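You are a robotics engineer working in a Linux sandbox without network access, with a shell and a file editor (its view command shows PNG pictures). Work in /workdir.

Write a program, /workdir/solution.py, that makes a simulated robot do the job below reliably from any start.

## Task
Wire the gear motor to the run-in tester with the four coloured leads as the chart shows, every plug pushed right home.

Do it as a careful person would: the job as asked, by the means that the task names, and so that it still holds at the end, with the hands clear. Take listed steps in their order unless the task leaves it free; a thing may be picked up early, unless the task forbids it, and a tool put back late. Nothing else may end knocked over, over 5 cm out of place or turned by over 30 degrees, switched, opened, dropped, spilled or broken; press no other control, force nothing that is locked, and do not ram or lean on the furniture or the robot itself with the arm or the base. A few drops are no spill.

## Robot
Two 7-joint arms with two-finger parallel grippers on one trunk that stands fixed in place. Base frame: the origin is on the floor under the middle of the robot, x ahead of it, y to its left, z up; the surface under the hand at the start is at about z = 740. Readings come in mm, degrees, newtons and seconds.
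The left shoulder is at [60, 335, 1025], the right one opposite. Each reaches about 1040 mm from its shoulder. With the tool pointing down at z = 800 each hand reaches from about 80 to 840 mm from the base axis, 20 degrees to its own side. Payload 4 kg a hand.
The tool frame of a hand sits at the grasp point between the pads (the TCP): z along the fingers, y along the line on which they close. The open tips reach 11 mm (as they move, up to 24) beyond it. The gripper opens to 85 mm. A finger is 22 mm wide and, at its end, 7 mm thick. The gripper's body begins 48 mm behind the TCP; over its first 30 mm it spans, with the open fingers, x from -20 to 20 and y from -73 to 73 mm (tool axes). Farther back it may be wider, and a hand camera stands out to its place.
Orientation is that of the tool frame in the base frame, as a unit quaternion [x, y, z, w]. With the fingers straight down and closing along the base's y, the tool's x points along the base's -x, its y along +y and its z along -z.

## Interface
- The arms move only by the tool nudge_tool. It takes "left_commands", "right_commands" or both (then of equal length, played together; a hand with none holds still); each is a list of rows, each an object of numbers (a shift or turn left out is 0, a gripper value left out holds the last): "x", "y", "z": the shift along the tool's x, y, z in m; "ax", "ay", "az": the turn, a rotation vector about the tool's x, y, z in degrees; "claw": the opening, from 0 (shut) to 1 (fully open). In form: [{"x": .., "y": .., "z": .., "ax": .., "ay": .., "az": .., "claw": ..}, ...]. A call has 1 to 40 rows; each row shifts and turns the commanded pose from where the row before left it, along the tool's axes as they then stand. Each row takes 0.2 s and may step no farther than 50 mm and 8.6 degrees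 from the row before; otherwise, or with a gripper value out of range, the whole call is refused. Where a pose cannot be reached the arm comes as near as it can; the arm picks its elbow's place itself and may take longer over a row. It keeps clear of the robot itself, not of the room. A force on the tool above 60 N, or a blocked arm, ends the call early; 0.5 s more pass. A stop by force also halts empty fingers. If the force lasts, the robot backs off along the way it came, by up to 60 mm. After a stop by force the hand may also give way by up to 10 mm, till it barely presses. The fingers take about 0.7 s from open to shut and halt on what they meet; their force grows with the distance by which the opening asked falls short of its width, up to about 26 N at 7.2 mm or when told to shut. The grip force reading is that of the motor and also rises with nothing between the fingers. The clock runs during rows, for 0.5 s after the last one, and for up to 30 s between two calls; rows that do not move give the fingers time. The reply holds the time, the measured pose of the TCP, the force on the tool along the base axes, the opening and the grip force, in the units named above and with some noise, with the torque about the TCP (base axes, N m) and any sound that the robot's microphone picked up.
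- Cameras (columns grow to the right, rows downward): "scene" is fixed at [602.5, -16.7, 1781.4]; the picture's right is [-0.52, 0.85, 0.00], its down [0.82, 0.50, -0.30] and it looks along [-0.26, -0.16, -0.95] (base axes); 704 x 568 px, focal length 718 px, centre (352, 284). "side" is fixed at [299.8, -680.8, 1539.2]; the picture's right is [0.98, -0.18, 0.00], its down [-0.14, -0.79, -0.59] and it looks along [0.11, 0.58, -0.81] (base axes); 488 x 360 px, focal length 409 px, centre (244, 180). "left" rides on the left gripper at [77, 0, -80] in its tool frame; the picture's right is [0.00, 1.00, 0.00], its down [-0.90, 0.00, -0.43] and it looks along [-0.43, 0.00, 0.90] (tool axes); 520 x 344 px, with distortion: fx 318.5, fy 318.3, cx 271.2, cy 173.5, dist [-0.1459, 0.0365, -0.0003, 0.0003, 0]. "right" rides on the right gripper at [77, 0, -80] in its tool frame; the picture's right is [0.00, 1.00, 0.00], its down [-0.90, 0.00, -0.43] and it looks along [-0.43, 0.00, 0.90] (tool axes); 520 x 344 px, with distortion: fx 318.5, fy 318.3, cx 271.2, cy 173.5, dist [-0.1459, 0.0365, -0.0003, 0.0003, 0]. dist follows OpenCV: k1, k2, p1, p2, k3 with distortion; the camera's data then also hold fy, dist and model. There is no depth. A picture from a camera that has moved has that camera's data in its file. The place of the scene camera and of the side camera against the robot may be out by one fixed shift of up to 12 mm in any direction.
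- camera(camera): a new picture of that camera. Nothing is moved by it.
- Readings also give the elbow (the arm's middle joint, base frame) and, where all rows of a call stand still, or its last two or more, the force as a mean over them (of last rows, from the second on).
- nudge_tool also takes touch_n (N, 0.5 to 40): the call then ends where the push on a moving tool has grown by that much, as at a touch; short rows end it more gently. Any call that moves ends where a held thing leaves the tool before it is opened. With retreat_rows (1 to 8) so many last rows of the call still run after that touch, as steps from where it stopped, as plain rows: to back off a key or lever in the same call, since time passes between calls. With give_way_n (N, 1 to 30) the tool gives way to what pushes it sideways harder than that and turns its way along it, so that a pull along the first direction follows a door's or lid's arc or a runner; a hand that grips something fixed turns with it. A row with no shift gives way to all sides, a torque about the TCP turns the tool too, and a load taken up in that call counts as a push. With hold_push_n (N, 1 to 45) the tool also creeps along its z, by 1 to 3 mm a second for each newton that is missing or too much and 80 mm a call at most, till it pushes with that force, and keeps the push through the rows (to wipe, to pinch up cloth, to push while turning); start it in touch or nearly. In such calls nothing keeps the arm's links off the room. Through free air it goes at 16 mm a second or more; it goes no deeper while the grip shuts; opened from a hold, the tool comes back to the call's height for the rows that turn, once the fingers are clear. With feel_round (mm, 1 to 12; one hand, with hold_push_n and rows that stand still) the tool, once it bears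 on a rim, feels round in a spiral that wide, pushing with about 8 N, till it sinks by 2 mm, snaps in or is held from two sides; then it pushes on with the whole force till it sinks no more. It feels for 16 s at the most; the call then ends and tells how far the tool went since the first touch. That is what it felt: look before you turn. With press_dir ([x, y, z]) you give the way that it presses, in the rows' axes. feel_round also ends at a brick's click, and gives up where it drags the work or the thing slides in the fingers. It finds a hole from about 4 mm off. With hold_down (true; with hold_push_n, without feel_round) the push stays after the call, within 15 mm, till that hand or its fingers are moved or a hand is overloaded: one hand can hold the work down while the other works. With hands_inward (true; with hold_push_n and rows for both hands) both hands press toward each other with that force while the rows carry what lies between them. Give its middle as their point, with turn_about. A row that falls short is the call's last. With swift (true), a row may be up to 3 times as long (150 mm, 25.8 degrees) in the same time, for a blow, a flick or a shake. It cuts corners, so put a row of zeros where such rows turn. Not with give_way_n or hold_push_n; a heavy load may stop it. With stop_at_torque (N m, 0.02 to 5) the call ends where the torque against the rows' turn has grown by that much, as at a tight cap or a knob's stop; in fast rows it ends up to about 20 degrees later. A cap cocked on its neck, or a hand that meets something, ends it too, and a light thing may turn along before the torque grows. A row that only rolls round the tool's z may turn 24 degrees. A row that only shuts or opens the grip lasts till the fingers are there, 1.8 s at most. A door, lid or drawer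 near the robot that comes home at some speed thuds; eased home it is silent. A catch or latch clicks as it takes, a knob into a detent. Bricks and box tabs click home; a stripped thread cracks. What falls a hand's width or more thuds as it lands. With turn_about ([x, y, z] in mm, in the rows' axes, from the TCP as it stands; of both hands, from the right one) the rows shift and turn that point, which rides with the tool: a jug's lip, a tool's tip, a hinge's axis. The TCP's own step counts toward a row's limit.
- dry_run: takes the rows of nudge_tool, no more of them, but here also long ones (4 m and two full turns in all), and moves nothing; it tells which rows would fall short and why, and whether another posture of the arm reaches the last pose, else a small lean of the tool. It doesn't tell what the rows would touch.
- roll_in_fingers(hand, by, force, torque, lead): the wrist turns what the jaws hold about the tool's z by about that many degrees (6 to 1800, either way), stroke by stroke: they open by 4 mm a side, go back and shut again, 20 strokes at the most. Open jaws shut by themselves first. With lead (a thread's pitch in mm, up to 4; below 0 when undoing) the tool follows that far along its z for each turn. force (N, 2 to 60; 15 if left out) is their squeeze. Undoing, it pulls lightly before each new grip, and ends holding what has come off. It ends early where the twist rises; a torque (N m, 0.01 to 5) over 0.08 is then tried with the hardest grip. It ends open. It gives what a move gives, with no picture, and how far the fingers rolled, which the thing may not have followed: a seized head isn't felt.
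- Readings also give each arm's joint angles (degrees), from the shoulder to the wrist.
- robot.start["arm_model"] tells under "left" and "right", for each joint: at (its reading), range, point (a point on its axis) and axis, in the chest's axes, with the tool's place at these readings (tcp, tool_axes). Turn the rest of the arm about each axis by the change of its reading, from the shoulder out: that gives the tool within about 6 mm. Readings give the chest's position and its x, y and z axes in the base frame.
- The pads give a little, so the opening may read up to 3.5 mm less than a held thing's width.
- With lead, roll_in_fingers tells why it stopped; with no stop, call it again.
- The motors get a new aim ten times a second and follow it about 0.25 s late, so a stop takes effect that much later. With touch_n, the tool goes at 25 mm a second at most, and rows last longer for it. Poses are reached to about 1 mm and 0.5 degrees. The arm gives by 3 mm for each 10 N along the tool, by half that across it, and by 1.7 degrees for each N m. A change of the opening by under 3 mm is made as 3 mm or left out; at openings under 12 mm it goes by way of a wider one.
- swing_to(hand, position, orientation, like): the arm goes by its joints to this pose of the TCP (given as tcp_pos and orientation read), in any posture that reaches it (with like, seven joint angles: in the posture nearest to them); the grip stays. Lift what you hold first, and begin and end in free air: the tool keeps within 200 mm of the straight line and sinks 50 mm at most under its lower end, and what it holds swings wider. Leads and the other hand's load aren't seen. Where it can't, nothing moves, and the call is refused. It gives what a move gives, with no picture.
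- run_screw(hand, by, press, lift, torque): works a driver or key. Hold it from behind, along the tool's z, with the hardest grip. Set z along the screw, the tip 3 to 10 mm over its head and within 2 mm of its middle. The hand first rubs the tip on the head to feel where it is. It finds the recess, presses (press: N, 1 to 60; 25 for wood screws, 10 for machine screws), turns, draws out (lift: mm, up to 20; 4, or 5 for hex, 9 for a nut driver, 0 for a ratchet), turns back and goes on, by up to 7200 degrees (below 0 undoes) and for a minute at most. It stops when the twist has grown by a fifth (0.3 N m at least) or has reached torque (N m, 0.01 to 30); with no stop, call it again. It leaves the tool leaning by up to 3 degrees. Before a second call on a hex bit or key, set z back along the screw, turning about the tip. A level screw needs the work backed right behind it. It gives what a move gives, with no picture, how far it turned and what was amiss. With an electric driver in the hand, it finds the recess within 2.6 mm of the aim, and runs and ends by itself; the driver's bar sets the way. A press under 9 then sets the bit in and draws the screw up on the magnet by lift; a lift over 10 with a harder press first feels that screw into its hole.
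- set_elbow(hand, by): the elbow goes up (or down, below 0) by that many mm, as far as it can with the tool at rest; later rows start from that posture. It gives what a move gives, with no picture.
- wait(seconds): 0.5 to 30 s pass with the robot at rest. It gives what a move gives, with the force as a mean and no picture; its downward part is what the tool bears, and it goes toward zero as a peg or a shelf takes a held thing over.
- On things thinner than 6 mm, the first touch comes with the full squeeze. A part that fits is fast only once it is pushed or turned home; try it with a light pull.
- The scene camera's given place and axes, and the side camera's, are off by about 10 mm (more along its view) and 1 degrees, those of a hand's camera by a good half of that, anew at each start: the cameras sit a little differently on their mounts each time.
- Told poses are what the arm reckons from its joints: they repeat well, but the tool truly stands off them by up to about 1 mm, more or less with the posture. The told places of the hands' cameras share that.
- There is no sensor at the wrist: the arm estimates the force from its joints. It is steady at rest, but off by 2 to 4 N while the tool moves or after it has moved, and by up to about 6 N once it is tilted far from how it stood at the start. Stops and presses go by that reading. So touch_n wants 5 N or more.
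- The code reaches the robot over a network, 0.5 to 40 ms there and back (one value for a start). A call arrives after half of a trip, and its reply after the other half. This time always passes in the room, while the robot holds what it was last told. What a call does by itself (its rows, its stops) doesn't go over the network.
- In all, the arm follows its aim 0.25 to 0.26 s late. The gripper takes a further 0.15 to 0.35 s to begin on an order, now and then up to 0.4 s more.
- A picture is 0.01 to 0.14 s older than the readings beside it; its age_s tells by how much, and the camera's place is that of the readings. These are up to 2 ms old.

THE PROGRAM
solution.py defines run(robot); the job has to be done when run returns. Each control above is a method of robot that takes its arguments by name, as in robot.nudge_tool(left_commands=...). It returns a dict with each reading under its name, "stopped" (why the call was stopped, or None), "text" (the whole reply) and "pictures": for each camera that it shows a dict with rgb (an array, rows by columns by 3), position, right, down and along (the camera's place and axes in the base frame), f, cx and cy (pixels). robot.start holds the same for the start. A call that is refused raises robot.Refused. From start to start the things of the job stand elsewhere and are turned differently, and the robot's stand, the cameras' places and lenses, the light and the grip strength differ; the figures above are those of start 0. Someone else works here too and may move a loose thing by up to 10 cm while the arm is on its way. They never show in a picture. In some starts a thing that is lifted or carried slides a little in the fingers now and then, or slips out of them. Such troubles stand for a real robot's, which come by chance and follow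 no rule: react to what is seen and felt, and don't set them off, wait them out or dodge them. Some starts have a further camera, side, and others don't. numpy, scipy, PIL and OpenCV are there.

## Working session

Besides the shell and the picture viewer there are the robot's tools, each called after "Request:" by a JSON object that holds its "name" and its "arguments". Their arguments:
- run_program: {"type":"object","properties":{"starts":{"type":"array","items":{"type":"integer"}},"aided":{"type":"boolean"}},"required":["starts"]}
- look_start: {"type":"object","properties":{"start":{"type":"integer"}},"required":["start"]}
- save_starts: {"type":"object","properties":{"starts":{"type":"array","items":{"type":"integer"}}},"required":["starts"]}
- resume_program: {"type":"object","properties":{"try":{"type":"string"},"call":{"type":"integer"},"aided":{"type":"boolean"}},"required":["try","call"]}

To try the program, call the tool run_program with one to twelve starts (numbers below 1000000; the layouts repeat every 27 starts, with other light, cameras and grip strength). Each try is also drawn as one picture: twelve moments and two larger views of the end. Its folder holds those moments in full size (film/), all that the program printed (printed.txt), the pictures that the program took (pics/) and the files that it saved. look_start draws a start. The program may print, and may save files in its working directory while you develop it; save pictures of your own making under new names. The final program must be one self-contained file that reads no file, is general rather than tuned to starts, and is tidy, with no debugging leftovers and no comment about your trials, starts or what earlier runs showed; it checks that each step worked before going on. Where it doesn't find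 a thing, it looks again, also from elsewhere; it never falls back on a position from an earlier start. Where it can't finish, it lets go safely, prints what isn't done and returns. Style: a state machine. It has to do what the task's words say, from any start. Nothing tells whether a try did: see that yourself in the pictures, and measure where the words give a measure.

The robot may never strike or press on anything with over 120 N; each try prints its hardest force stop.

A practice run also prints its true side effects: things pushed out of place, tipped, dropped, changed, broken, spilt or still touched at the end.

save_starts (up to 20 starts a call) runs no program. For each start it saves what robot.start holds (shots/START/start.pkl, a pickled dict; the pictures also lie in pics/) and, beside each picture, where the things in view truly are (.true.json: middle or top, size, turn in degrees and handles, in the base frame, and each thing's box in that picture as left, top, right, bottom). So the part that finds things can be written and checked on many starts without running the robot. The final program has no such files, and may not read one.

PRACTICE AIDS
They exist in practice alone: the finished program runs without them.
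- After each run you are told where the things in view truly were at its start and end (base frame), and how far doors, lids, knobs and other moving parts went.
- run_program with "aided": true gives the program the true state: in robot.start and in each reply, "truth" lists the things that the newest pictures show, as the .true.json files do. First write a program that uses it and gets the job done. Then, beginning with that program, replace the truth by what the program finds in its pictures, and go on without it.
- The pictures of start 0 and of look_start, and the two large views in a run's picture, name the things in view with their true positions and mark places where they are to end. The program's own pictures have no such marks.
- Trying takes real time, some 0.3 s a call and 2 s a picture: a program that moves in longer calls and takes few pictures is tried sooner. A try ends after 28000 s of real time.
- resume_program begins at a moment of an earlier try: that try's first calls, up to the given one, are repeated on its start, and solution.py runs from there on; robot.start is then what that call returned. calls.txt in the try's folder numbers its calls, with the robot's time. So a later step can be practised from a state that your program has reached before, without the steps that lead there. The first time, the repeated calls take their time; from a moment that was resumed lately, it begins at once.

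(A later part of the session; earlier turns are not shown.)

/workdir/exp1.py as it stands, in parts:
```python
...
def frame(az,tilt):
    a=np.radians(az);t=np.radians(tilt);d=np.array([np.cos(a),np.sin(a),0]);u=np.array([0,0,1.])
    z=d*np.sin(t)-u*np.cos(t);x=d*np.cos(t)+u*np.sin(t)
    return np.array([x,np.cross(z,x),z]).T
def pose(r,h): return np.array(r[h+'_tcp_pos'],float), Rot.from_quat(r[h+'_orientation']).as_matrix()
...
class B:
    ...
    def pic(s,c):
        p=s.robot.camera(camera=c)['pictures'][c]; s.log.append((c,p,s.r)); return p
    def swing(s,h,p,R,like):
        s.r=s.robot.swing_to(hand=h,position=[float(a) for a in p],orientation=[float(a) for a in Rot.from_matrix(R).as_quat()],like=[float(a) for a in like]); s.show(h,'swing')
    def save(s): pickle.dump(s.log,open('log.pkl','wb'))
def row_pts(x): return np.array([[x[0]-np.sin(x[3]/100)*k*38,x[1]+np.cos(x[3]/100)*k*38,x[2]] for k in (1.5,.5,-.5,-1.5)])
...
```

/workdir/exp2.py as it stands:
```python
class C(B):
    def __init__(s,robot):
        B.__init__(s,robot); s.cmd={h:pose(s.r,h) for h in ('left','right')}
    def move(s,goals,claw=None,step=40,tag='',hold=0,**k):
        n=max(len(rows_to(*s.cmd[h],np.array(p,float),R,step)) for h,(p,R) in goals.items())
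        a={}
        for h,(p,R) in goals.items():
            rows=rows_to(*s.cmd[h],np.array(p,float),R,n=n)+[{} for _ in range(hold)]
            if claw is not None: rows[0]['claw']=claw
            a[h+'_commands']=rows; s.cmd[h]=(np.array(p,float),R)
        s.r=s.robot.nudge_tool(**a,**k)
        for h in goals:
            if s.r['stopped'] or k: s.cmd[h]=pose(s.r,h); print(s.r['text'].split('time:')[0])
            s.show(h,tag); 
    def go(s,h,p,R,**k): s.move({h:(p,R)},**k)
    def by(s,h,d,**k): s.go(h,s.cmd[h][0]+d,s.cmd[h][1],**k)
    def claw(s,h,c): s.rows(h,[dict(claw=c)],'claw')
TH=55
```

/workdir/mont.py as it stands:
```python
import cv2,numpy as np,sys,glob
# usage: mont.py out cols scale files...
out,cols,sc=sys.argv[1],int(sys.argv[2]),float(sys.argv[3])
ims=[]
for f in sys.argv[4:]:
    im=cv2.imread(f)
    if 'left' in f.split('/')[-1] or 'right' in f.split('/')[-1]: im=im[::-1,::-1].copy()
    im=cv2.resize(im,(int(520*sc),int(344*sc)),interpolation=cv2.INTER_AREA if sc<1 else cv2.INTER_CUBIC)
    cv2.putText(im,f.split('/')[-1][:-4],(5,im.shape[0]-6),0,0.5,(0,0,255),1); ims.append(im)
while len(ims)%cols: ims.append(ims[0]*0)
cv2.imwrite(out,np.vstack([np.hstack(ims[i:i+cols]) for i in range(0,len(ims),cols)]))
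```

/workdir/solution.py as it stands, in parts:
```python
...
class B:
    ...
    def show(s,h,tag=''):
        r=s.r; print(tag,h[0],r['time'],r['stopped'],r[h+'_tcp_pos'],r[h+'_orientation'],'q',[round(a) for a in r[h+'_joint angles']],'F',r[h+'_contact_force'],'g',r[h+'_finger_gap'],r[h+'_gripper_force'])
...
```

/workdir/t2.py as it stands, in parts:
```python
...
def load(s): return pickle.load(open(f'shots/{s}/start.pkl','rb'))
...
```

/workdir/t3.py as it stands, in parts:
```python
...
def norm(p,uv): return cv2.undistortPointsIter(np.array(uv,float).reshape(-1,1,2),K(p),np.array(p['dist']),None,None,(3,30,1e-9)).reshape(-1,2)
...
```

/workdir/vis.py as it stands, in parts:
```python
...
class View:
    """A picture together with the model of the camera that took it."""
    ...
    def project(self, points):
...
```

View /workdir/tmp/a.png

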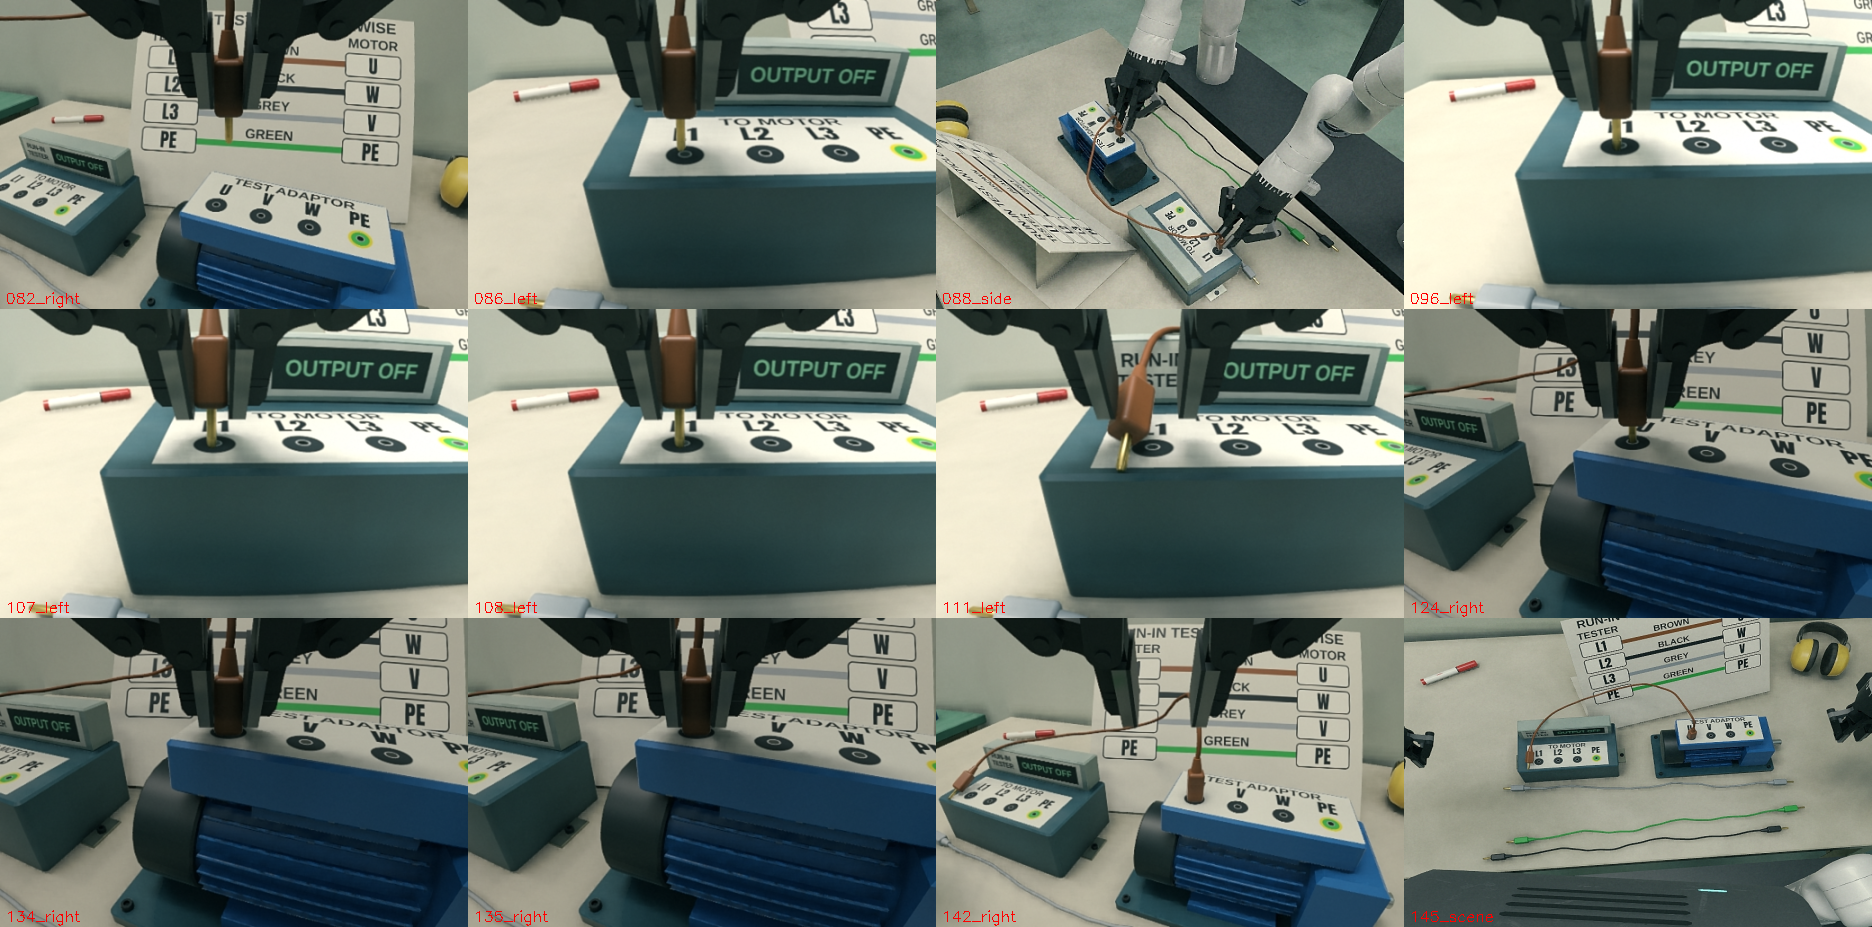

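```bash
cd /workdir; cat > crop.py <<'E'
import cv2,numpy as np,sys
# crop.py out cols scale x0 y0 x1 y1 files (hand pictures turned upright)
out,cols,sc=sys.argv[1],int(sys.argv[2]),float(sys.argv[3]);x0,y0,x1,y1=map(int,sys.argv[4:8])
ims=[]
for f in sys.argv[8:]:
    im=cv2.imread(f)
    if 'left' in f.split('/')[-1] or 'right' in f.split('/')[-1]: im=im[::-1,::-1].copy()
    im=cv2.resize(im[y0:y1,x0:x1],None,fx=sc,fy=sc,interpolation=cv2.INTER_CUBIC)
    cv2.putText(im,f.split('/')[-1][:-4],(5,im.shape[0]-6),0,0.5,(0,0,255),1); ims.append(im)
while len(ims)%cols: ims.append(ims[0]*0)
cv2.imwrite(out,np.vstack([np.hstack(ims[i:i+cols]) for i in range(0,len(ims),cols)]))
E
P=runs/007_start6/pics; python3 crop.py tmp/a.png 5 3.4 195 10 305 200 runs/006_start6/pics/052_left.png $P/086_left.png $P/096_left.png $P/087_right.png $P/134_right.png
```

```text
(no output)
```

View /workdir/tmp/a.png

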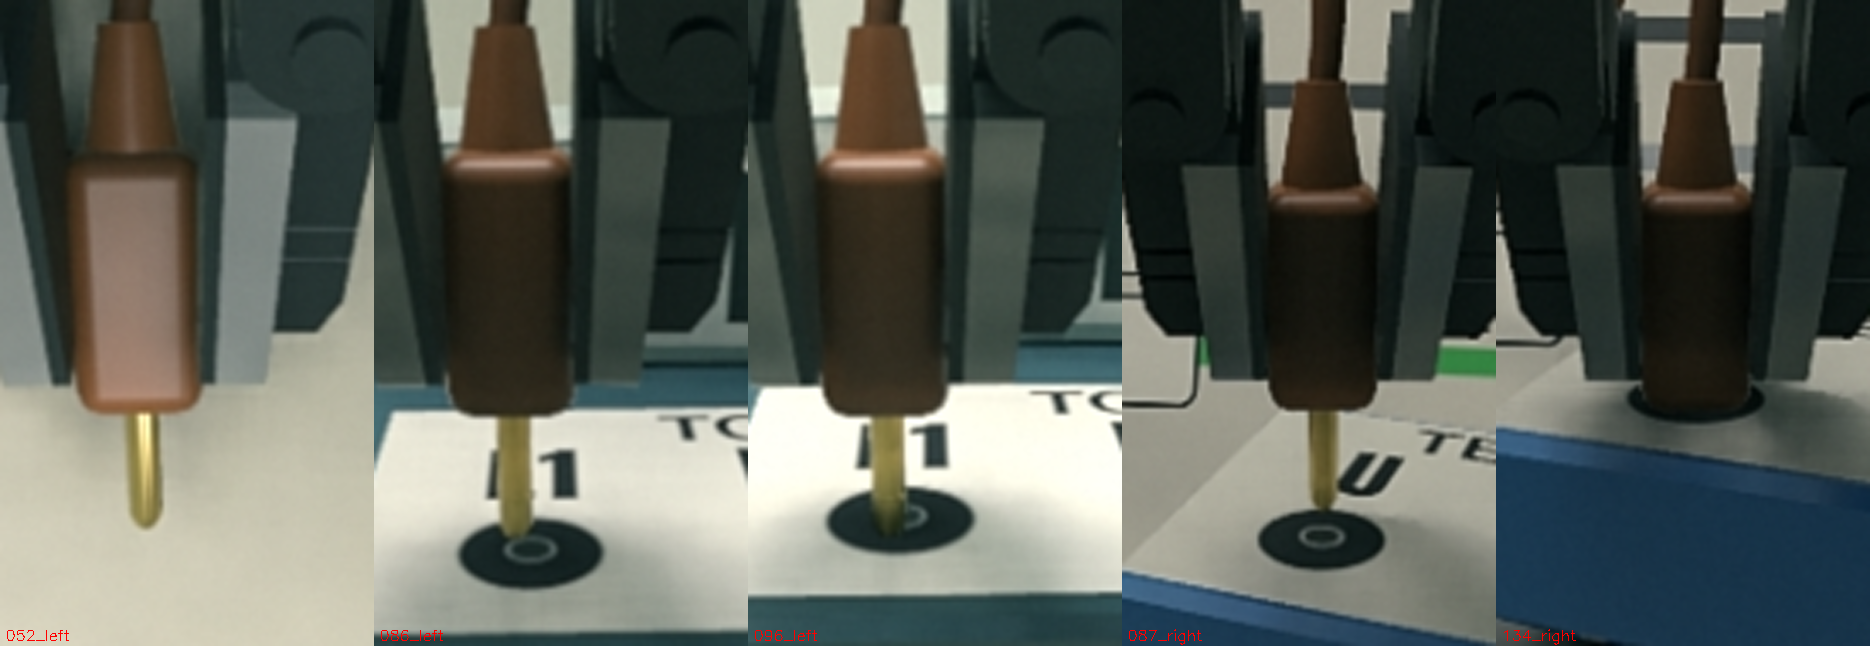

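```bash
cd /workdir; cat > t6.py <<'E'
exec(open('vis.py').read());exec(open('exp1.py').read())
np.set_printoptions(precision=2,suppress=True,linewidth=150)
M={'left':np.array([-4.06,-.32,13.36,-.24,-.31,.13]),'right':np.array([1.78,-4.46,-5.94,-.46,.13,-.06])}
S={'left':row_pts([428.15,75.92,809.25,0.55]),'right':row_pts([441.05,-224.25,868.1,-.3])}
l6=pickle.load(open('runs/006_start6/log.pkl','rb'));l7=pickle.load(open('runs/007_start6/log.pkl','rb'))
ims=[]
for h,p,r in [l6[3],l7[0],l7[3],l7[1],l7[9]]:
    v=View(p,M[h]);P,R=pose(r,h); sc=4
    print(h,R.T@(v.position-P),R.T@(v.told[0]-P),(R.T@v.told[1])[:,2])
    im=cv2.resize(p['rgb'][:,:,::-1],None,fx=sc,fy=sc,interpolation=cv2.INTER_CUBIC)
    d=np.array([np.cos(np.radians(55)),0,np.sin(np.radians(55))]);n=np.array([d[2],0,-d[0]]);t=np.array([12.1,0,48.6])
    pts=[t,[11,7,24],[11,-7,24]]+[t-d*a+n*7+[0,y,0] for a in (16,42) for y in (7,-7)]+[t-d*56]
    for q in list(np.array(pts)@R.T+P)+list(S[h]):
        u=(v.project(q)+.5)*sc-.5; cv2.circle(im,(int(round(u[0])),int(round(u[1]))),2,(0,0,255),-1)
    ims.append(im[::-1,::-1][10*sc:200*sc,205*sc:295*sc])
cv2.imwrite('tmp/a.png',np.hstack(ims))
E
python3 t6.py
```

```text
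left [ 70.89  -4.9  -67.5 ] [ 76.36  -0.84 -79.69] [-0.43  0.    0.9 ]
left [ 72.28  -4.23 -67.67] [ 77.73  -0.18 -79.88] [-0.43  0.    0.9 ]
left [ 72.77  -4.15 -67.41] [ 78.23  -0.09 -79.6 ] [-0.43 -0.    0.9 ]
right [ 83.31   2.15 -83.38] [ 76.73   0.37 -79.93] [-0.43  0.    0.9 ]
right [ 83.37   2.15 -83.17] [ 76.78   0.37 -79.73] [-0.43  0.    0.9 ]
```

View /workdir/tmp/a.png

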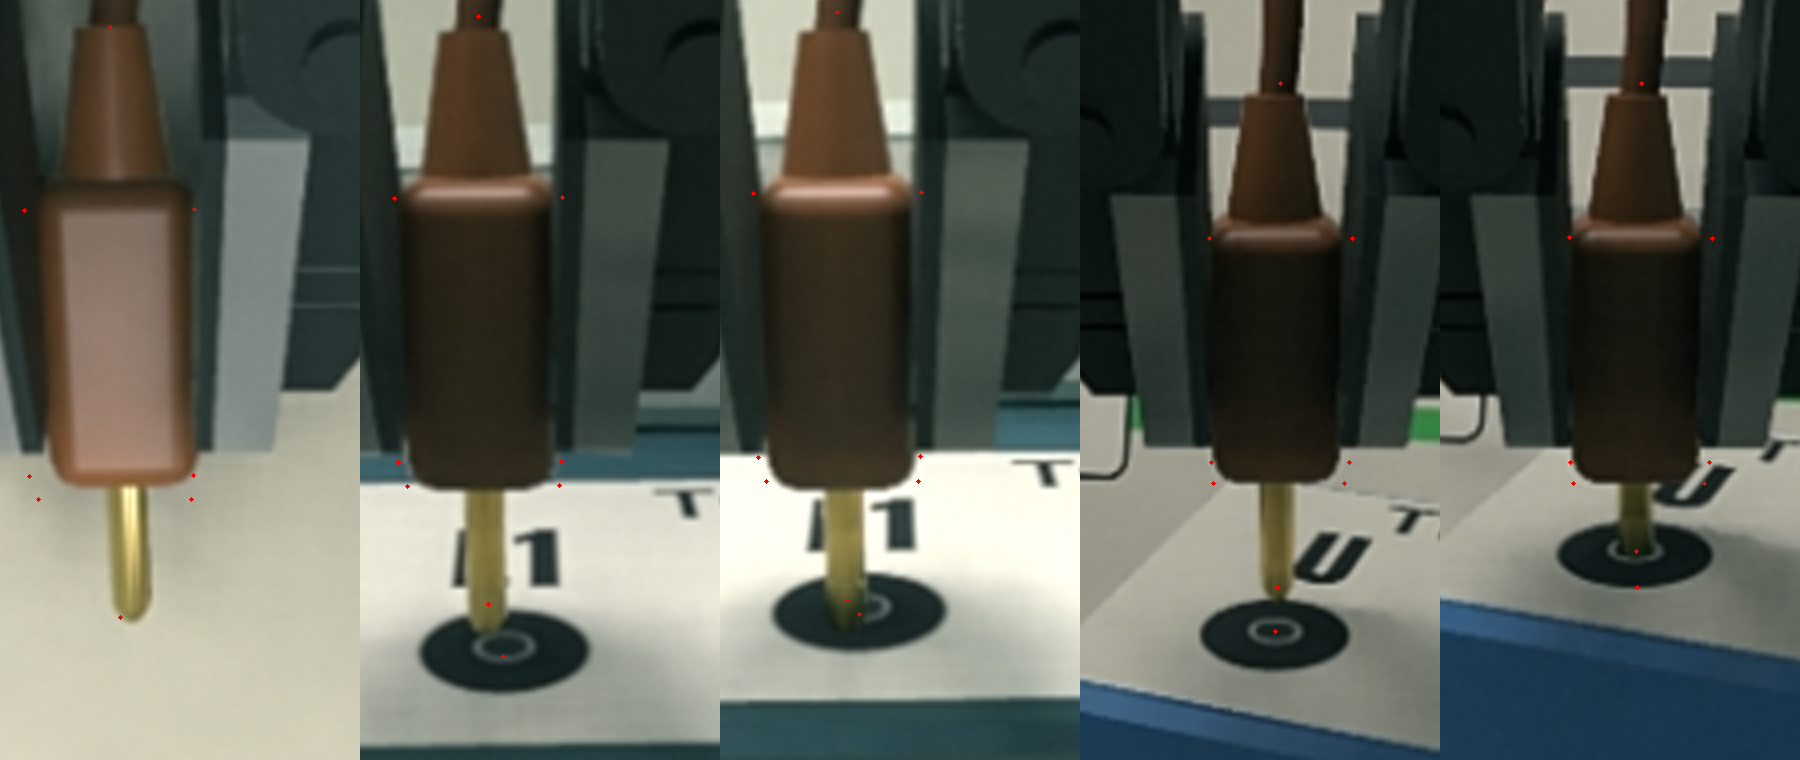

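```bash
cd /workdir; cat > t7.py <<'E'
exec(open('vis.py').read());exec(open('exp1.py').read())
np.set_printoptions(precision=2,suppress=True,linewidth=150)
L=[x for n in ('005','006','007') for x in pickle.load(open(f'runs/{n}_start6/log.pkl','rb'))]
R0=np.array([[0,1,0],[-.9026,0,-.4305],[-.4305,0,.9026]]).T
for hh in ('left','right'):
  for h,p,r in L:
    if h!=hh: continue
    v=View(p);P,R=pose(r,h)
    Rc=v.told[1]@R0.T
    print(h[0],P.round(),R.T@(v.told[0]-P),Rot.from_matrix(R.T@Rc).as_rotvec(degrees=True),'| by cam axes',Rc.T@(v.told[0]-P),'world',v.told[0]-P-Rc@[77,0,-80],p['age_s'])
E
python3 t7.py | awk 'NR<=17 || (NR>23 && NR<38)'
```

```text
l [425.  75. 974.] [ 77.3   -0.08 -79.5 ] [ 0.03  0.06 -0.08] | by cam axes [ 77.38  -0.01 -79.43] world [-0.38 -0.01 -0.58] 0.019
l [388.  75. 912.] [ 77.82  -0.2  -79.71] [-0.01  0.11 -0.05] | by cam axes [ 77.97  -0.11 -79.57] world [-0.62 -0.11 -0.86] 0.025
l [416.  88. 909.] [ 77.65  -0.66 -79.4 ] [-0.11  0.01 -0.11] | by cam axes [ 77.66  -0.36 -79.39] world [-0.55  0.03 -0.8 ] 0.051
l [430.  58. 909.] [ 76.81  -0.66 -79.59] [ 0.08  0.06 -0.14] | by cam axes [ 76.9   -0.57 -79.5 ] world [-0.58 -0.1  -0.5 ] 0.024
l [431.  -4. 910.] [ 76.6   -0.43 -79.32] [ 0.14  0.02 -0.1 ] | by cam axes [ 76.62  -0.48 -79.29] world [-0.48  0.09 -0.8 ] 0.018
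l [464.  75. 905.] [ 77.14  -0.16 -79.35] [ 0.03  0.06 -0.  ] | by cam axes [ 77.23  -0.2  -79.27] world [-0.35 -0.2  -0.68] 0.04
l [429.  74. 911.] [ 77.47   0.19 -79.51] [ 0.02  0.07 -0.07] | by cam axes [ 77.57   0.25 -79.41] world [-0.52 -0.02 -0.68] 0.027
l [316. 161. 790.] [ 76.01  -0.83 -79.63] [-0.02  0.05  0.01] | by cam axes [ 76.08  -0.81 -79.57] world [-0.8  -0.18 -1.01] 0.027
l [317. 160. 763.] [ 76.79  -0.67 -79.62] [ 0.11 -0.   -0.01] | by cam axes [ 76.79  -0.8  -79.62] world [-0.8   0.19 -0.4 ] 0.037
l [314. 160. 765.] [ 76.32  -0.77 -79.41] [ 0.07 -0.04 -0.01] | by cam axes [ 76.26  -0.85 -79.47] world [-0.84  0.01 -0.91] 0.029
l [315. 160. 765.] [ 76.36  -0.84 -79.69] [ 0.05 -0.01 -0.13] | by cam axes [ 76.35  -0.74 -79.71] world [-0.74 -0.14 -0.7 ] 0.02
l [315. 141. 815.] [ 76.63  -0.85 -80.  ] [ 0.09  0.05 -0.08] | by cam axes [ 76.7   -0.86 -79.94] world [-0.86 -0.12 -0.28] 0.045
l [314.  99. 848.] [ 77.36  -0.49 -79.28] [-0.   -0.08 -0.07] | by cam axes [ 77.26  -0.39 -79.38] world [-0.42  0.   -0.65] 0.045
l [329. 100. 950.] [ 77.66  -0.2  -79.55] [-0.05  0.08  0.  ] | by cam axes [ 77.77  -0.12 -79.44] world [-0.31 -0.12 -0.9 ] 0.029
l [410. 134. 862.] [ 77.73  -0.18 -79.88] [-0.01  0.06 -0.07] | by cam axes [ 77.82  -0.06 -79.8 ] world [-0.55 -0.06 -0.64] 0.028
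l [410. 134. 857.] [ 78.23  -0.09 -79.6 ] [ 0.04 -0.01 -0.04] | by cam axes [ 78.22  -0.09 -79.62] world [-0.77 -0.08 -1.02] 0.043
l [415. 133. 848.] [ 77.89  -0.1  -79.83] [-0.05  0.07 -0.08] | by cam axes [ 77.99   0.08 -79.73] world [-0.62  0.08 -0.81] 0.022
r [ 427. -237.  966.] [ 76.42   0.   -79.83] [ 0.01  0.01 -0.12] | by cam axes [ 76.43   0.16 -79.82] world [0.31 0.53 0.03] 0.037
r [ 440. -209.  967.] [ 76.27  -0.43 -79.96] [-0.14  0.05 -0.16] | by cam axes [ 76.33  -0.02 -79.9 ] world [ 0.02  0.67 -0.1 ] 0.037
r [ 440. -144.  969.] [ 76.34  -0.49 -80.26] [-0.04 -0.01 -0.13] | by cam axes [ 76.33  -0.27 -80.27] world [ 0.27  0.71 -0.16] 0.047
r [ 475. -225.  963.] [ 76.75   0.15 -80.03] [ 0.11  0.06 -0.06] | by cam axes [ 76.84   0.09 -79.95] world [ 0.15  0.09 -0.08] 0.035
r [ 439. -225.  969.] [ 77.05   0.6  -80.04] [ 0.02  0.01 -0.04] | by cam axes [ 77.07   0.61 -80.02] world [0.24 0.57 0.01] 0.039
r [ 325. -349.  790.] [ 76.84   0.11 -80.08] [ 0.08  0.04 -0.04] | by cam axes [ 76.89   0.05 -80.03] world [-0.05  0.09 -0.07] 0.051
r [ 325. -349.  763.] [ 76.7   -0.15 -80.16] [-0.01  0.05 -0.1 ] | by cam axes [ 76.77  -0.01 -80.09] world [ 0.01  0.2  -0.14] 0.04
r [ 325. -348.  765.] [ 76.53  -0.55 -80.05] [-0.03  0.06 -0.11] | by cam axes [ 76.61  -0.36 -79.97] world [ 0.36  0.2  -0.33] 0.043
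r [ 325. -348.  765.] [ 76.58  -0.3  -80.03] [ 0.05  0.02 -0.07] | by cam axes [ 76.6   -0.27 -80.01] world [ 0.27  0.24 -0.32] 0.044
r [ 324. -328.  815.] [ 76.66  -0.26 -80.14] [ 0.09  0.01 -0.09] | by cam axes [ 76.68  -0.25 -80.12] world [ 0.25  0.29 -0.19] 0.026
r [ 324. -287.  847.] [ 76.44  -0.07 -80.04] [-0.03 -0.   -0.02] | by cam axes [ 76.43   0.01 -80.04] world [0.17 0.52 0.14] 0.025
r [ 379. -199. 1000.] [ 76.65  -0.26 -80.  ] [-0.2   0.05 -0.11] | by cam axes [ 76.71   0.16 -79.94] world [0.2  0.25 0.11] 0.022
r [ 424. -174.  921.] [ 76.73   0.37 -79.93] [-0.03  0.07 -0.01] | by cam axes [ 76.82   0.44 -79.84] world [ 0.07  0.49 -0.03] 0.053
r [ 424. -174.  910.] [ 76.78   0.37 -79.73] [-0.03 -0.   -0.02] | by cam axes [ 76.78   0.44 -79.74] world [ 0.16  0.53 -0.09] 0.041
```

```bash
cd /workdir; cat > exp1b.py <<'E'
def run(robot):
    b=C(robot); h='left'
    q=np.array(b.r[h+'_joint angles']); q[4]-=180; q[5]*=-1; q[6]-=180
    b.swing(h,[400,200,1020],frame(180,0),q); b.cmd[h]=pose(b.r,h)
    R=frame(180,-9); far=np.array([-11,0,24])
    b.go(h,[400,118,900],frame(180,20),claw=0.1); b.pic(h)
    b.go(h,np.array([451,118,830])-R@far,R); b.pic(h)
    b.go(h,np.array([451,118,765])-R@far,R,step=20); b.pic(h)
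    b.by(h,[0,0,-15],step=2,touch_n=5); b.pic(h); print((pose(b.r,h)[0]+R@far))
    b.by(h,[0,0,-1.5],hold=2)
    for i in range(3):
        b.by(h,[-25,0,0],step=5); b.pic(h)
    b.by(h,[0,0,30],step=10); b.pic(h)
    b.go(h,[400,118,900],frame(180,20)); b.pic(h)
    b.save()
E
cat vis.py exp1.py exp2.py exp1b.py > solution.py
```

```text
(no output)
```

Request:
{"name": "run_program", "arguments": {"starts": [8]}}

```text
start 8: the program ran to its end; ended at 27 s after 20 calls; force stops 0; side effects: none; picture: runs/008_start8/film.png
truly, at the start (base frame, mm): brown test lead middle [399.0, -148.0, 744.0]; brown test plug middle [376.0, 120.0, 747.0], turned 73.0 degrees; brown test plug middle [448.0, -416.0, 747.0], turned 61.0 degrees; black test lead middle [319.0, -50.0, 743.0]; black test plug middle [357.0, 221.0, 747.0], turned 68.0 degrees; black test plug middle [281.0, -320.0, 747.0], turned 87.0 degrees; grey test lead middle [408.0, -27.0, 744.0]; grey test plug middle [430.0, 243.0, 747.0], turned -180.0 degrees; grey test plug middle [403.0, -297.0, 747.0], turned -38.0 degrees; green test lead middle [393.0, -146.0, 743.0]; green test plug middle [448.0, 118.0, 747.0], turned 116.0 degrees; green test plug middle [335.0, -412.0, 747.0], turned 17.0 degrees; wiring chart middle [744.0, 53.0, 873.0], turned -90.0 degrees
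truly, at the end (base frame, mm): brown test lead middle [396.0, -148.0, 744.0]; brown test plug middle [350.0, 120.0, 747.0], turned 111.0 degrees; brown test plug middle [448.0, -416.0, 747.0], turned 75.0 degrees; black test lead middle [317.0, -49.0, 743.0]; black test plug middle [357.0, 221.0, 747.0], turned 28.0 degrees; black test plug middle [281.0, -320.0, 747.0], turned 87.0 degrees; grey test lead middle [407.0, -27.0, 744.0]; grey test plug middle [430.0, 243.0, 747.0], turned 164.0 degrees; grey test plug middle [403.0, -297.0, 747.0], turned -41.0 degrees; green test lead middle [392.0, -145.0, 743.0]; green test plug middle [446.0, 120.0, 747.0], turned 132.0 degrees; green test plug middle [335.0, -412.0, 747.0], turned 64.0 degrees; wiring chart middle [744.0, 53.0, 873.0], turned -90.0 degrees
swing l 11.5 None [400.2, 199.6, 1019.9] [0.001, 1.0, 0.003, 0.001] q [-26, 19, -61, 100, -163, -72, -40] F [0.0, 1.0, -0.3] g 85.3 0.1
 l 13.0 None [399.3, 117.9, 899.9] [0.0, 0.984, -0.004, -0.176] q [-4, 45, -51, 90, -160, -76, -50] F [-2.2, 1.0, 0.3] g 8.7 0.0
 l 14.5 None [435.2, 117.1, 852.8] [0.0, 0.997, -0.003, 0.077] q [4, 33, -40, 113, -138, -41, -71] F [-1.4, 1.1, -0.8] g 8.7 0.1
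 l 15.8 None [436.1, 117.3, 787.2] [-0.001, 0.997, -0.002, 0.077] q [10, 40, -33, 116, -127, -32, -81] F [-1.4, -0.5, 1.3] g 8.7 0.0

 l 17.9 stopped in row 7 (left hand): the force on the tool changed by as much as was asked; the commanded pose now lies on the row's line, as far along as the tool got [435.4, 117.7, 777.7] [-0.001, 0.997, -0.002, 0.077] q [11, 41, -31, 116, -125, -30, -83] F [-1.7, 0.4, 2.3] g 8.7 0.1
[450.01899891 117.7        755.71625894]
 l 19.1 None [435.6, 117.5, 777.7] [-0.001, 0.997, -0.002, 0.077] q [11, 41, -31, 116, -126, -31, -83] F [-3.5, 1.3, 4.6] g 8.7 0.2
 l 20.6 None [411.2, 117.3, 775.9] [0.0, 0.997, -0.003, 0.078] q [14, 39, -29, 120, -123, -28, -88] F [2.0, 1.0, 1.0] g 8.7 0.1
 l 22.2 None [386.5, 117.1, 776.8] [0.0, 0.997, -0.003, 0.078] q [17, 37, -27, 124, -122, -26, -93] F [0.9, 0.4, -0.4] g 8.7 0.1
 l 23.8 None [361.6, 117.2, 776.6] [0.0, 0.997, -0.003, 0.078] q [21, 36, -25, 128, -120, -23, -98] F [-1.1, 1.2, 0.5] g 8.7 0.1
 l 24.9 None [361.2, 116.9, 806.6] [-0.001, 0.997, -0.002, 0.078] q [16, 32, -32, 126, -127, -29, -91] F [-2.0, -1.1, -0.1] g 8.7 0.1
 l 26.5 None [400.9, 117.4, 901.0] [0.0, 0.985, -0.002, -0.173] q [-6, 48, -58, 90, -155, -78, -55] F [-3.3, 2.3, -1.4] g 8.7 0.0
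```

```bash
cd /workdir; python3 mont.py tmp/a.png 4 0.9 $(ls runs/008_start8/pics/*.png | grep -v 000_ | sed -n '1p;3,9p')
```

```text
(no output)
```

View /workdir/tmp/a.png

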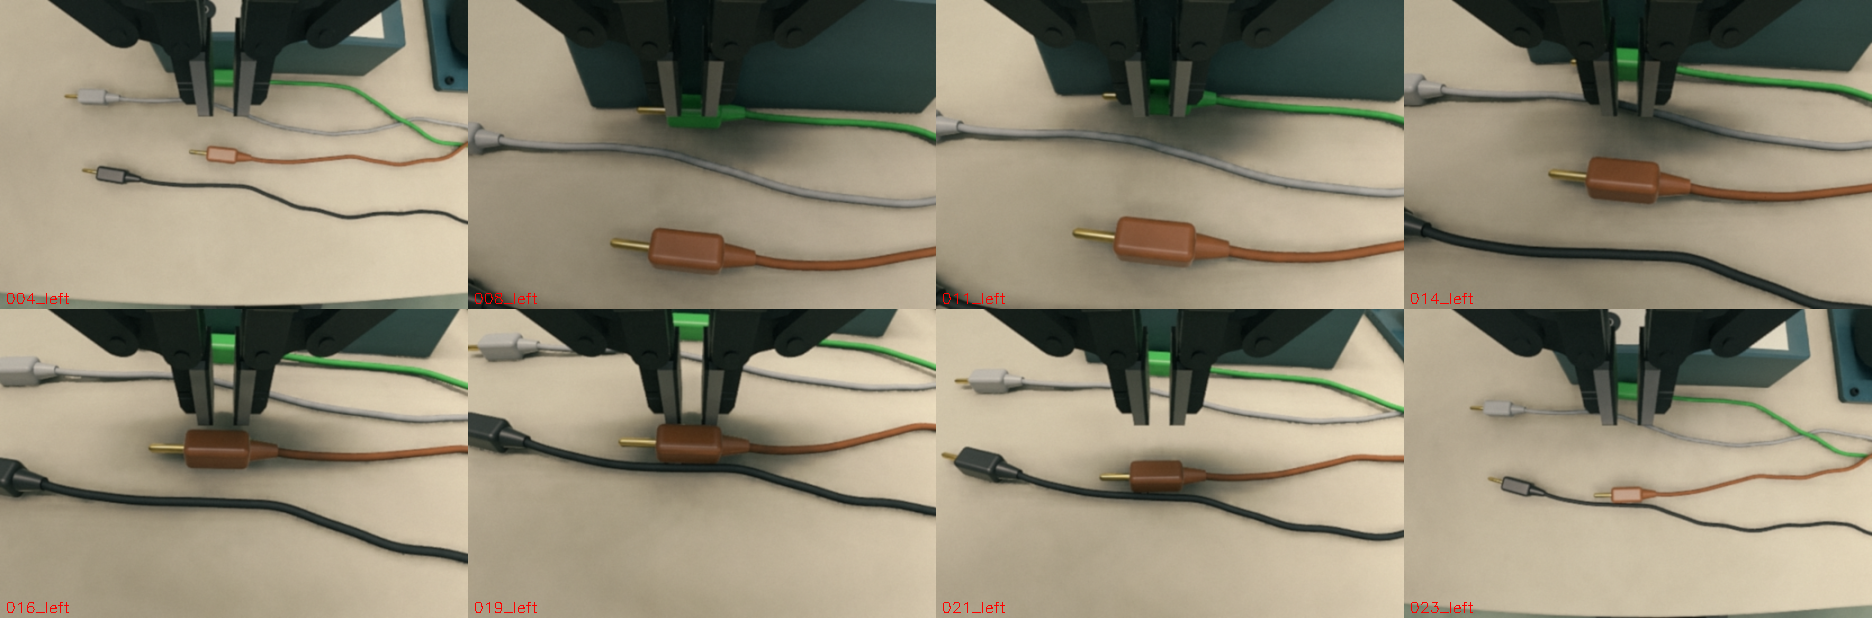

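```bash
cd /workdir; mkdir -p src; cat > src/10_head.py <<'E'
"""Wire the gear motor to the run-in tester with the four leads, as the chart shows."""
import itertools
from dataclasses import dataclass

import cv2
import numpy as np
from scipy import ndimage
from scipy.optimize import least_squares, minimize
from scipy.sparse import coo_matrix
from scipy.sparse.csgraph import dijkstra
from scipy.spatial import cKDTree
from scipy.spatial.transform import Rotation

# Lengths are in mm, angles in degrees, forces in N.
UP = np.array([0.0, 0.0, 1.0])
TABLE_Z = 740.0

SOCKET_PITCH = 38.0
SOCKET_RADIUS = 8.5
PANEL_HEIGHT = {'tester': 69.0, 'motor': 128.0}

CAMERA_IN_TOOL = np.array([77.0, 0.0, -80.0])
CAMERA_AXES_IN_TOOL = np.array([[0, 1, 0], [-0.9026, 0, -0.4305], [-0.4305, 0, 0.9026]]).T
FULL_OPENING = 85.0


def unit(vector):
    vector = np.asarray(vector, float)
    return vector / np.linalg.norm(vector, axis=-1, keepdims=True)


def heading(azimuth):
    return np.array([np.cos(np.radians(azimuth)), np.sin(np.radians(azimuth)), 0.0])


def azimuth_of(direction, near=0.0):
    return near + (np.degrees(np.arctan2(direction[1], direction[0])) - near + 180) % 360 - 180


def level_grid(low, high, z, step):
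    x, y = np.meshgrid(np.arange(low[0], high[0], step), np.arange(low[1], high[1], step), indexing='ij')
    return np.stack([x, y, np.full_like(x, z)], -1)


@dataclass
class Pose:
    """A tool pose with the jaws level: the camera's side faces the azimuth, the fingers swing to it by the tilt."""
    point: np.ndarray
    azimuth: float
    tilt: float

    @property
    def axes(self):
        out, tilt = heading(self.azimuth), np.radians(self.tilt)
        x = out * np.cos(tilt) + UP * np.sin(tilt)
        z = out * np.sin(tilt) - UP * np.cos(tilt)
        return np.array([x, np.cross(z, x), z]).T

    @staticmethod
    def placing(tool_point, place, azimuth, tilt):
        """The pose that brings a point of the tool to a place."""
        turned = Pose(np.zeros(3), azimuth, tilt)
        return turned.shifted(place - turned.axes @ tool_point)

    @staticmethod
    def looking(place, distance, azimuth, tilt):
        """The pose that shows a place in the part of the picture that the fingers leave free."""
        return Pose.placing(CAMERA_IN_TOOL + unit([-0.3, 0, 0.9]) * distance, np.asarray(place, float), azimuth, tilt)

    def shifted(self, shift):
        return Pose(self.point + shift, self.azimuth, self.tilt)

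    def toward(self, other, share):
        return Pose(self.point + (other.point - self.point) * share,
                    self.azimuth + (other.azimuth - self.azimuth) * share,
                    self.tilt + (other.tilt - self.tilt) * share)

    def to_base(self, tool_points):
        return self.point + np.asarray(tool_points, float) @ self.axes.T


E
cat > src/20_view.py <<'E'
# ---------------------------------------------------------------- pictures

class View:
    """A hand camera's picture together with the model of that camera."""

    def __init__(self, picture, mount):
        self.rgb = picture['rgb'].astype(np.float32)
        self.focal = np.array([picture['f'], picture.get('fy', picture['f'])], float)
        self.centre = np.array([picture['cx'], picture['cy']], float) - 0.5
        self.dist = np.array(picture.get('dist', np.zeros(5)), float)
        axes = np.array([picture['right'], picture['down'], picture['along']], float).T
        self.told_position = np.array(picture['position'], float)
        self.told_axes = Rotation.from_matrix(axes).as_matrix()
        self.tool_axes = self.told_axes @ CAMERA_AXES_IN_TOOL.T
        self.tool_point = self.told_position - self.tool_axes @ CAMERA_IN_TOOL
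        self.remount(mount)

    def remount(self, mount):
        """Correct the told camera pose by a shift and a turn in its own axes."""
        self.position = self.told_position + self.told_axes @ mount[:3]
        self.axes = self.told_axes @ Rotation.from_rotvec(mount[3:], degrees=True).as_matrix()

    def from_tool(self, points):
        return self.tool_point + np.asarray(points, float) @ self.tool_axes.T

    def to_tool(self, points):
        return (np.asarray(points, float) - self.tool_point) @ self.tool_axes

    def project(self, points):
        q = (np.asarray(points, float) - self.position) @ self.axes
        depth = np.maximum(q[..., 2], 1e-3)
        x, y = q[..., 0] / depth, q[..., 1] / depth
        k1, k2, p1, p2, k3 = self.dist
        r2 = np.minimum(x * x + y * y, 2.0)
        gain = 1 + r2 * (k1 + r2 * (k2 + r2 * k3))
        u = x * gain + 2 * p1 * x * y + p2 * (r2 + 2 * x * x)
        v = y * gain + p1 * (r2 + 2 * y * y) + 2 * p2 * x * y
        return np.stack([u, v], -1) * self.focal + self.centre

    def rays(self, pixels):
        pixels = np.asarray(pixels, float)
        bent = ((pixels - self.centre) / self.focal).reshape(-1, 1, 2)
        flat = cv2.undistortPointsIter(bent, np.eye(3), self.dist, None, None, (3, 30, 1e-9)).reshape(pixels.shape)
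        return unit(np.concatenate([flat, np.ones_like(flat[..., :1])], -1) @ self.axes.T)

    def on_level(self, pixels, z):
        rays = self.rays(pixels)
        return self.position + rays * (z - self.position[2]) / np.minimum(rays[..., 2:], -1e-3)

    def sees(self, points, margin=1):
        pixels = self.project(points)
        size = np.array(self.rgb.shape[1::-1])
        return np.all((pixels >= margin) & (pixels <= size - 1 - margin), -1)

    def sample(self, points, image=None):
        """The picture's values at a two-dimensional array of points."""
        pixels = np.clip(self.project(points), -1e4, 1e4).astype(np.float32)
        return cv2.remap(self.rgb if image is None else image, pixels, None, cv2.INTER_LINEAR,
                         borderMode=cv2.BORDER_REPLICATE)


E
cat > src/30_sockets.py <<'E'
# ---------------------------------------------------------------- sockets

def find_socket_rows(view):
    """The rows of four sockets in a picture, as rough places, the green earth socket last."""
    z = TABLE_Z + np.mean(list(PANEL_HEIGHT.values()))
    step = max(0.4, (view.position[2] - z) / view.focal[0] * 0.7)
    middle = view.on_level(view.centre, z)
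    span = min(450.0, 1.8 * np.linalg.norm(view.position - middle))
    grid = level_grid(middle - span, middle + span, z, step)
    top = cv2.GaussianBlur(view.sample(grid), (0, 0), 0.8)
    blue = top[..., 2]
    size = int(34 / step) | 1
    paper = cv2.morphologyEx(blue, cv2.MORPH_CLOSE, np.ones((size, size), np.uint8))
    dark = ((blue < 0.68 * paper) & view.sees(grid)).astype(np.uint8)
    discs = []
    for outline in cv2.findContours(dark, cv2.RETR_CCOMP, cv2.CHAIN_APPROX_NONE)[0]:
        area = -cv2.contourArea(outline, True) * step ** 2
        (col, row), radius = cv2.minEnclosingCircle(outline)
        if not 70 < area < 900 or area < 0.74 * np.pi * (radius * step) ** 2:
            continue
        colour = cv2.getRectSubPix(top, (int(1.4 * radius),) * 2, (col, row)).mean((0, 1))
        discs.append((grid[0, 0] + [row * step, col * step, 0], radius * step, colour[1] / (colour[2] + 5)))
    rows = []
    for (earth, radius, greenness), (first, _, _) in itertools.permutations(discs, 2):
        pitch = np.linalg.norm(first - earth) / 3
        if greenness < 1.4 or not 3.4 < pitch / radius < 5.4:
            continue
        row = np.linspace(first, earth, 4)
        if all(min(np.linalg.norm(disc[0] - place) for disc in discs) < 0.07 * pitch for place in row[1:3]):
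            rows.append(view.position + (row - view.position) * SOCKET_PITCH / pitch)
    return rows


def measure_socket(view, place):
    """The middle of a socket's disc, on the level of the rough place; None where its rim doesn't show."""
    angles = np.linspace(0, 2 * np.pi, 60, endpoint=False)
    spokes = np.stack([np.cos(angles), np.sin(angles), 0 * angles], -1)
    radii = np.arange(4.6, 12.5, 0.1)
    place = np.array(place, float)
    for _ in range(4):
        points = place + spokes[:, None] * radii[:, None]
        if not view.sees(points).all():
            return None
        profiles = ndimage.gaussian_filter1d(view.sample(points)[..., 2], 2, axis=1)
        disc, paper = np.median(profiles[:, :12]), np.percentile(profiles[:, -20:], 70, axis=1)
        bright = profiles > ((disc + paper) / 2)[:, None]
        good = (paper > 1.4 * disc + 5) & (paper > 0.7 * np.median(paper)) & ~bright[:, 0]
        if good.sum() < 30:
            return None
        rim, model = radii[bright.argmax(1)][good], np.c_[spokes[good, :2], np.ones(good.sum())]
        fit = least_squares(lambda p: model @ p - rim, [0, 0, SOCKET_RADIUS], loss='cauchy', f_scale=0.15)
        place[:2] += fit.x[:2]
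    round_enough = (np.abs(fit.fun) < 0.4).sum() >= 30 and abs(fit.x[2] - SOCKET_RADIUS) < 1.2
    return place if round_enough else None


def socket_row(middle, turn):
    return np.asarray(middle) + np.outer([-1.5, -0.5, 0.5, 1.5], heading(turn)) * SOCKET_PITCH


def calibrate(sightings, rough_row):
    """The socket row, the camera's mounting error and the misfit in pixels, from views of that row."""
    def misfit(p):
        errors = [p[4:7] * 0.03, p[7:] * 0.4]
        for view, pixels in sightings:
            view.remount(p[4:])
            errors.append((view.project(socket_row(p[:3], p[3])) - pixels).ravel())
        return np.concatenate(errors)

    guess = np.r_[rough_row.mean(0), azimuth_of(rough_row[3] - rough_row[0]), np.zeros(6)]
    fit = least_squares(misfit, guess, loss='soft_l1', f_scale=0.5)
    return socket_row(fit.x[:3], fit.x[3]), fit.x[4:], np.sqrt(np.mean(fit.fun[6:] ** 2))


E
cat > src/60_rig.py <<'E'
# ---------------------------------------------------------------- arms

class Trouble(Exception):
    """A step did not work out."""


class Hand:
    """One arm: the pose it was last told to take and what is known of its camera."""

    def __init__(self, name, side):
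        self.name, self.side = name, side
        self.pose = None
        self.mount = np.zeros(6)

    def facing(self, outward):
        """The azimuth that turns the camera from the robot's trunk toward this hand's own side."""
        return 180.0 - self.side * outward


class Rig:
    """Moves and pictures, in terms of poses in the base frame."""

    def __init__(self, robot):
        self.robot = robot
        self.reply = robot.start
        self.hands = [Hand('left', 1), Hand('right', -1)]

    def reading(self, hand, name):
        return np.array(self.reply[f'{hand.name}_{name}'], float)

    def measured(self, hand):
        return self.reading(hand, 'tcp_pos'), Rotation.from_quat(self.reading(hand, 'orientation')).as_matrix()

    def look(self, hand):
        return View(self.robot.camera(camera=hand.name)['pictures'][hand.name], hand.mount)

    @staticmethod
    def row(point, axes, goal):
        shift = axes.T @ (goal.point - point) / 1000
        turn = Rotation.from_matrix(axes.T @ goal.axes).as_rotvec(degrees=True)
        return dict(zip(('x', 'y', 'z', 'ax', 'ay', 'az'), map(float, [*shift, *turn])))

    def adopt(self, hand):
        """Take the measured pose as the one to go on from."""
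        point, axes = self.measured(hand)
        azimuth = azimuth_of(np.cross(UP, axes[:, 1]), 180.0)
        hand.pose = Pose(point, azimuth, np.degrees(np.arctan2(axes[2, 0], -axes[2, 2])))

    def move(self, goals, step=40.0, opening=None, pause=0, **options):
        """Take hands straight to their goals; True unless the move was stopped."""
        count = 1
        for hand, goal in goals.items():
            turn = np.hypot(goal.azimuth - hand.pose.azimuth, goal.tilt - hand.pose.tilt)
            count = max(count, int(np.ceil(max(np.linalg.norm(goal.point - hand.pose.point) / step, turn / 7.5))))
        paths = {hand: [hand.pose.toward(goal, min(k / count, 1)) for k in range(count + pause + 1)]
                 for hand, goal in goals.items()}
        for first in range(0, count + pause, 40):
            commands = {}
            for hand, path in paths.items():
                part = path[first:first + 41]
                rows = [self.row(a.point, a.axes, b) for a, b in zip(part, part[1:])]
                if opening is not None:
                    rows[0]['claw'] = opening / FULL_OPENING
                commands[f'{hand.name}_commands'] = rows
                hand.pose = part[-1]
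            self.reply = self.robot.nudge_tool(**commands, **options)
            if self.reply['stopped']:
                for hand, path in paths.items():
                    self.resume_on(hand, path[0], path[-1])
                return False
        return True

    def resume_on(self, hand, start, goal):
        """After a stop the commanded pose lies on the line of the move, as far along as the tool got."""
        line = goal.point - start.point
        if (start.azimuth, start.tilt) == (goal.azimuth, goal.tilt) and line.any():
            hand.pose = start.toward(goal, (self.reading(hand, 'tcp_pos') - start.point) @ line / (line @ line))
        else:
            self.adopt(hand)

    def swing(self, hand, goal, like):
        self.reply = self.robot.swing_to(hand=hand.name, position=goal.point.tolist(), like=list(like),
                                         orientation=Rotation.from_matrix(goal.axes).as_quat().tolist())
        hand.pose = goal


E
cat > dbg_collect.py <<'E'
import pickle
LOG=[]
_move=Rig.move
def move(self,goals,*a,**k):
    ok=_move(self,goals,*a,**k)
    for h in goals:
        p,R=self.measured(h); e=np.linalg.norm(p-h.pose.point); ea=np.degrees(Rotation.from_matrix(R.T@h.pose.axes).magnitude())
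        print('  mv',h.name[0],self.reply['time'],h.pose.point.round(),round(h.pose.azimuth),round(h.pose.tilt),'err %.1f %.1f'%(e,ea),self.reading(h,'joint angles').round().astype(int),self.reply['stopped'] or '', '!!!' if e>3 or ea>1.5 else '')
    return ok
Rig.move=move
def shot(rig,h,tag):
    r=rig.robot.camera(camera=h.name); LOG.append((tag,h.name,r['pictures'][h.name],float(rig.reading(h,'finger_gap')),r.get('truth'))); return View(r['pictures'][h.name],h.mount)
def run(robot):
    rig=Rig(robot); L,Rt=rig.hands
    for h in rig.hands: rig.adopt(h)
    rig.move({h:Pose(np.array([380,h.side*300,1100.]),180,0) for h in rig.hands})
    for h in rig.hands: rig.swing(h,h.pose,[-45,28,-80,100,-152,-76,-35])
    rig.move({h:Pose(np.array([400,h.side*170-60,1100.]),180,0) for h in rig.hands})
    rows=[r for h in rig.hands for r in find_socket_rows(shot(rig,h,'find'))]
    print([r.mean(0).round() for r in rows])
    rig.move({h:Pose(np.array([400,h.side*350-60,1050.]),180,0) for h in rig.hands})
    U={}
    for h in rig.hands:
        row=max(rows,key=lambda r:r.mean(0)[1]*h.side); c=row.mean(0); S=[]
        for o,t,d in [(0,0,240),(0,-35,170),(45,-25,170),(90,0,180),(80,35,210),(0,15,180),(-30,-10,170)]:
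            rig.move({h:Pose.looking(c,d,h.facing(o),t)},pause=1); v=shot(rig,h,'cal')
            rr=[r for r in find_socket_rows(v) if np.linalg.norm(r.mean(0)-c)<50]
            m=[measure_socket(v,p) for p in rr[0]] if rr else [None]
            if all(p is not None for p in m): S.append((v,v.project(np.array(m))))
            else: print('miss',o,t,len(rr))
        U[h],h.mount,e=calibrate(S,row); print('CAL',h.name,len(S),U[h].mean(0).round(2),h.mount.round(2),e)
        rig.move({h:Pose(np.array([400,h.side*350-60,1050.]),180,0)})
    mid=(U[L].mean(0)+U[Rt].mean(0))/2
    for ys in [(110,-330),(330,-110)]:
        rig.move({h:Pose.placing(CAMERA_IN_TOOL,np.array([mid[0]-175,mid[1]+y,TABLE_Z+290]),180,12) for h,y in zip(rig.hands,ys)},pause=1)
        for h in rig.hands: shot(rig,h,'survey')
    pickle.dump((LOG,{h.name:(U[h],h.mount) for h in rig.hands}),open('log.pkl','wb'))
E
cat src/*.py dbg_collect.py > solution.py
```

```text
(no output)
```

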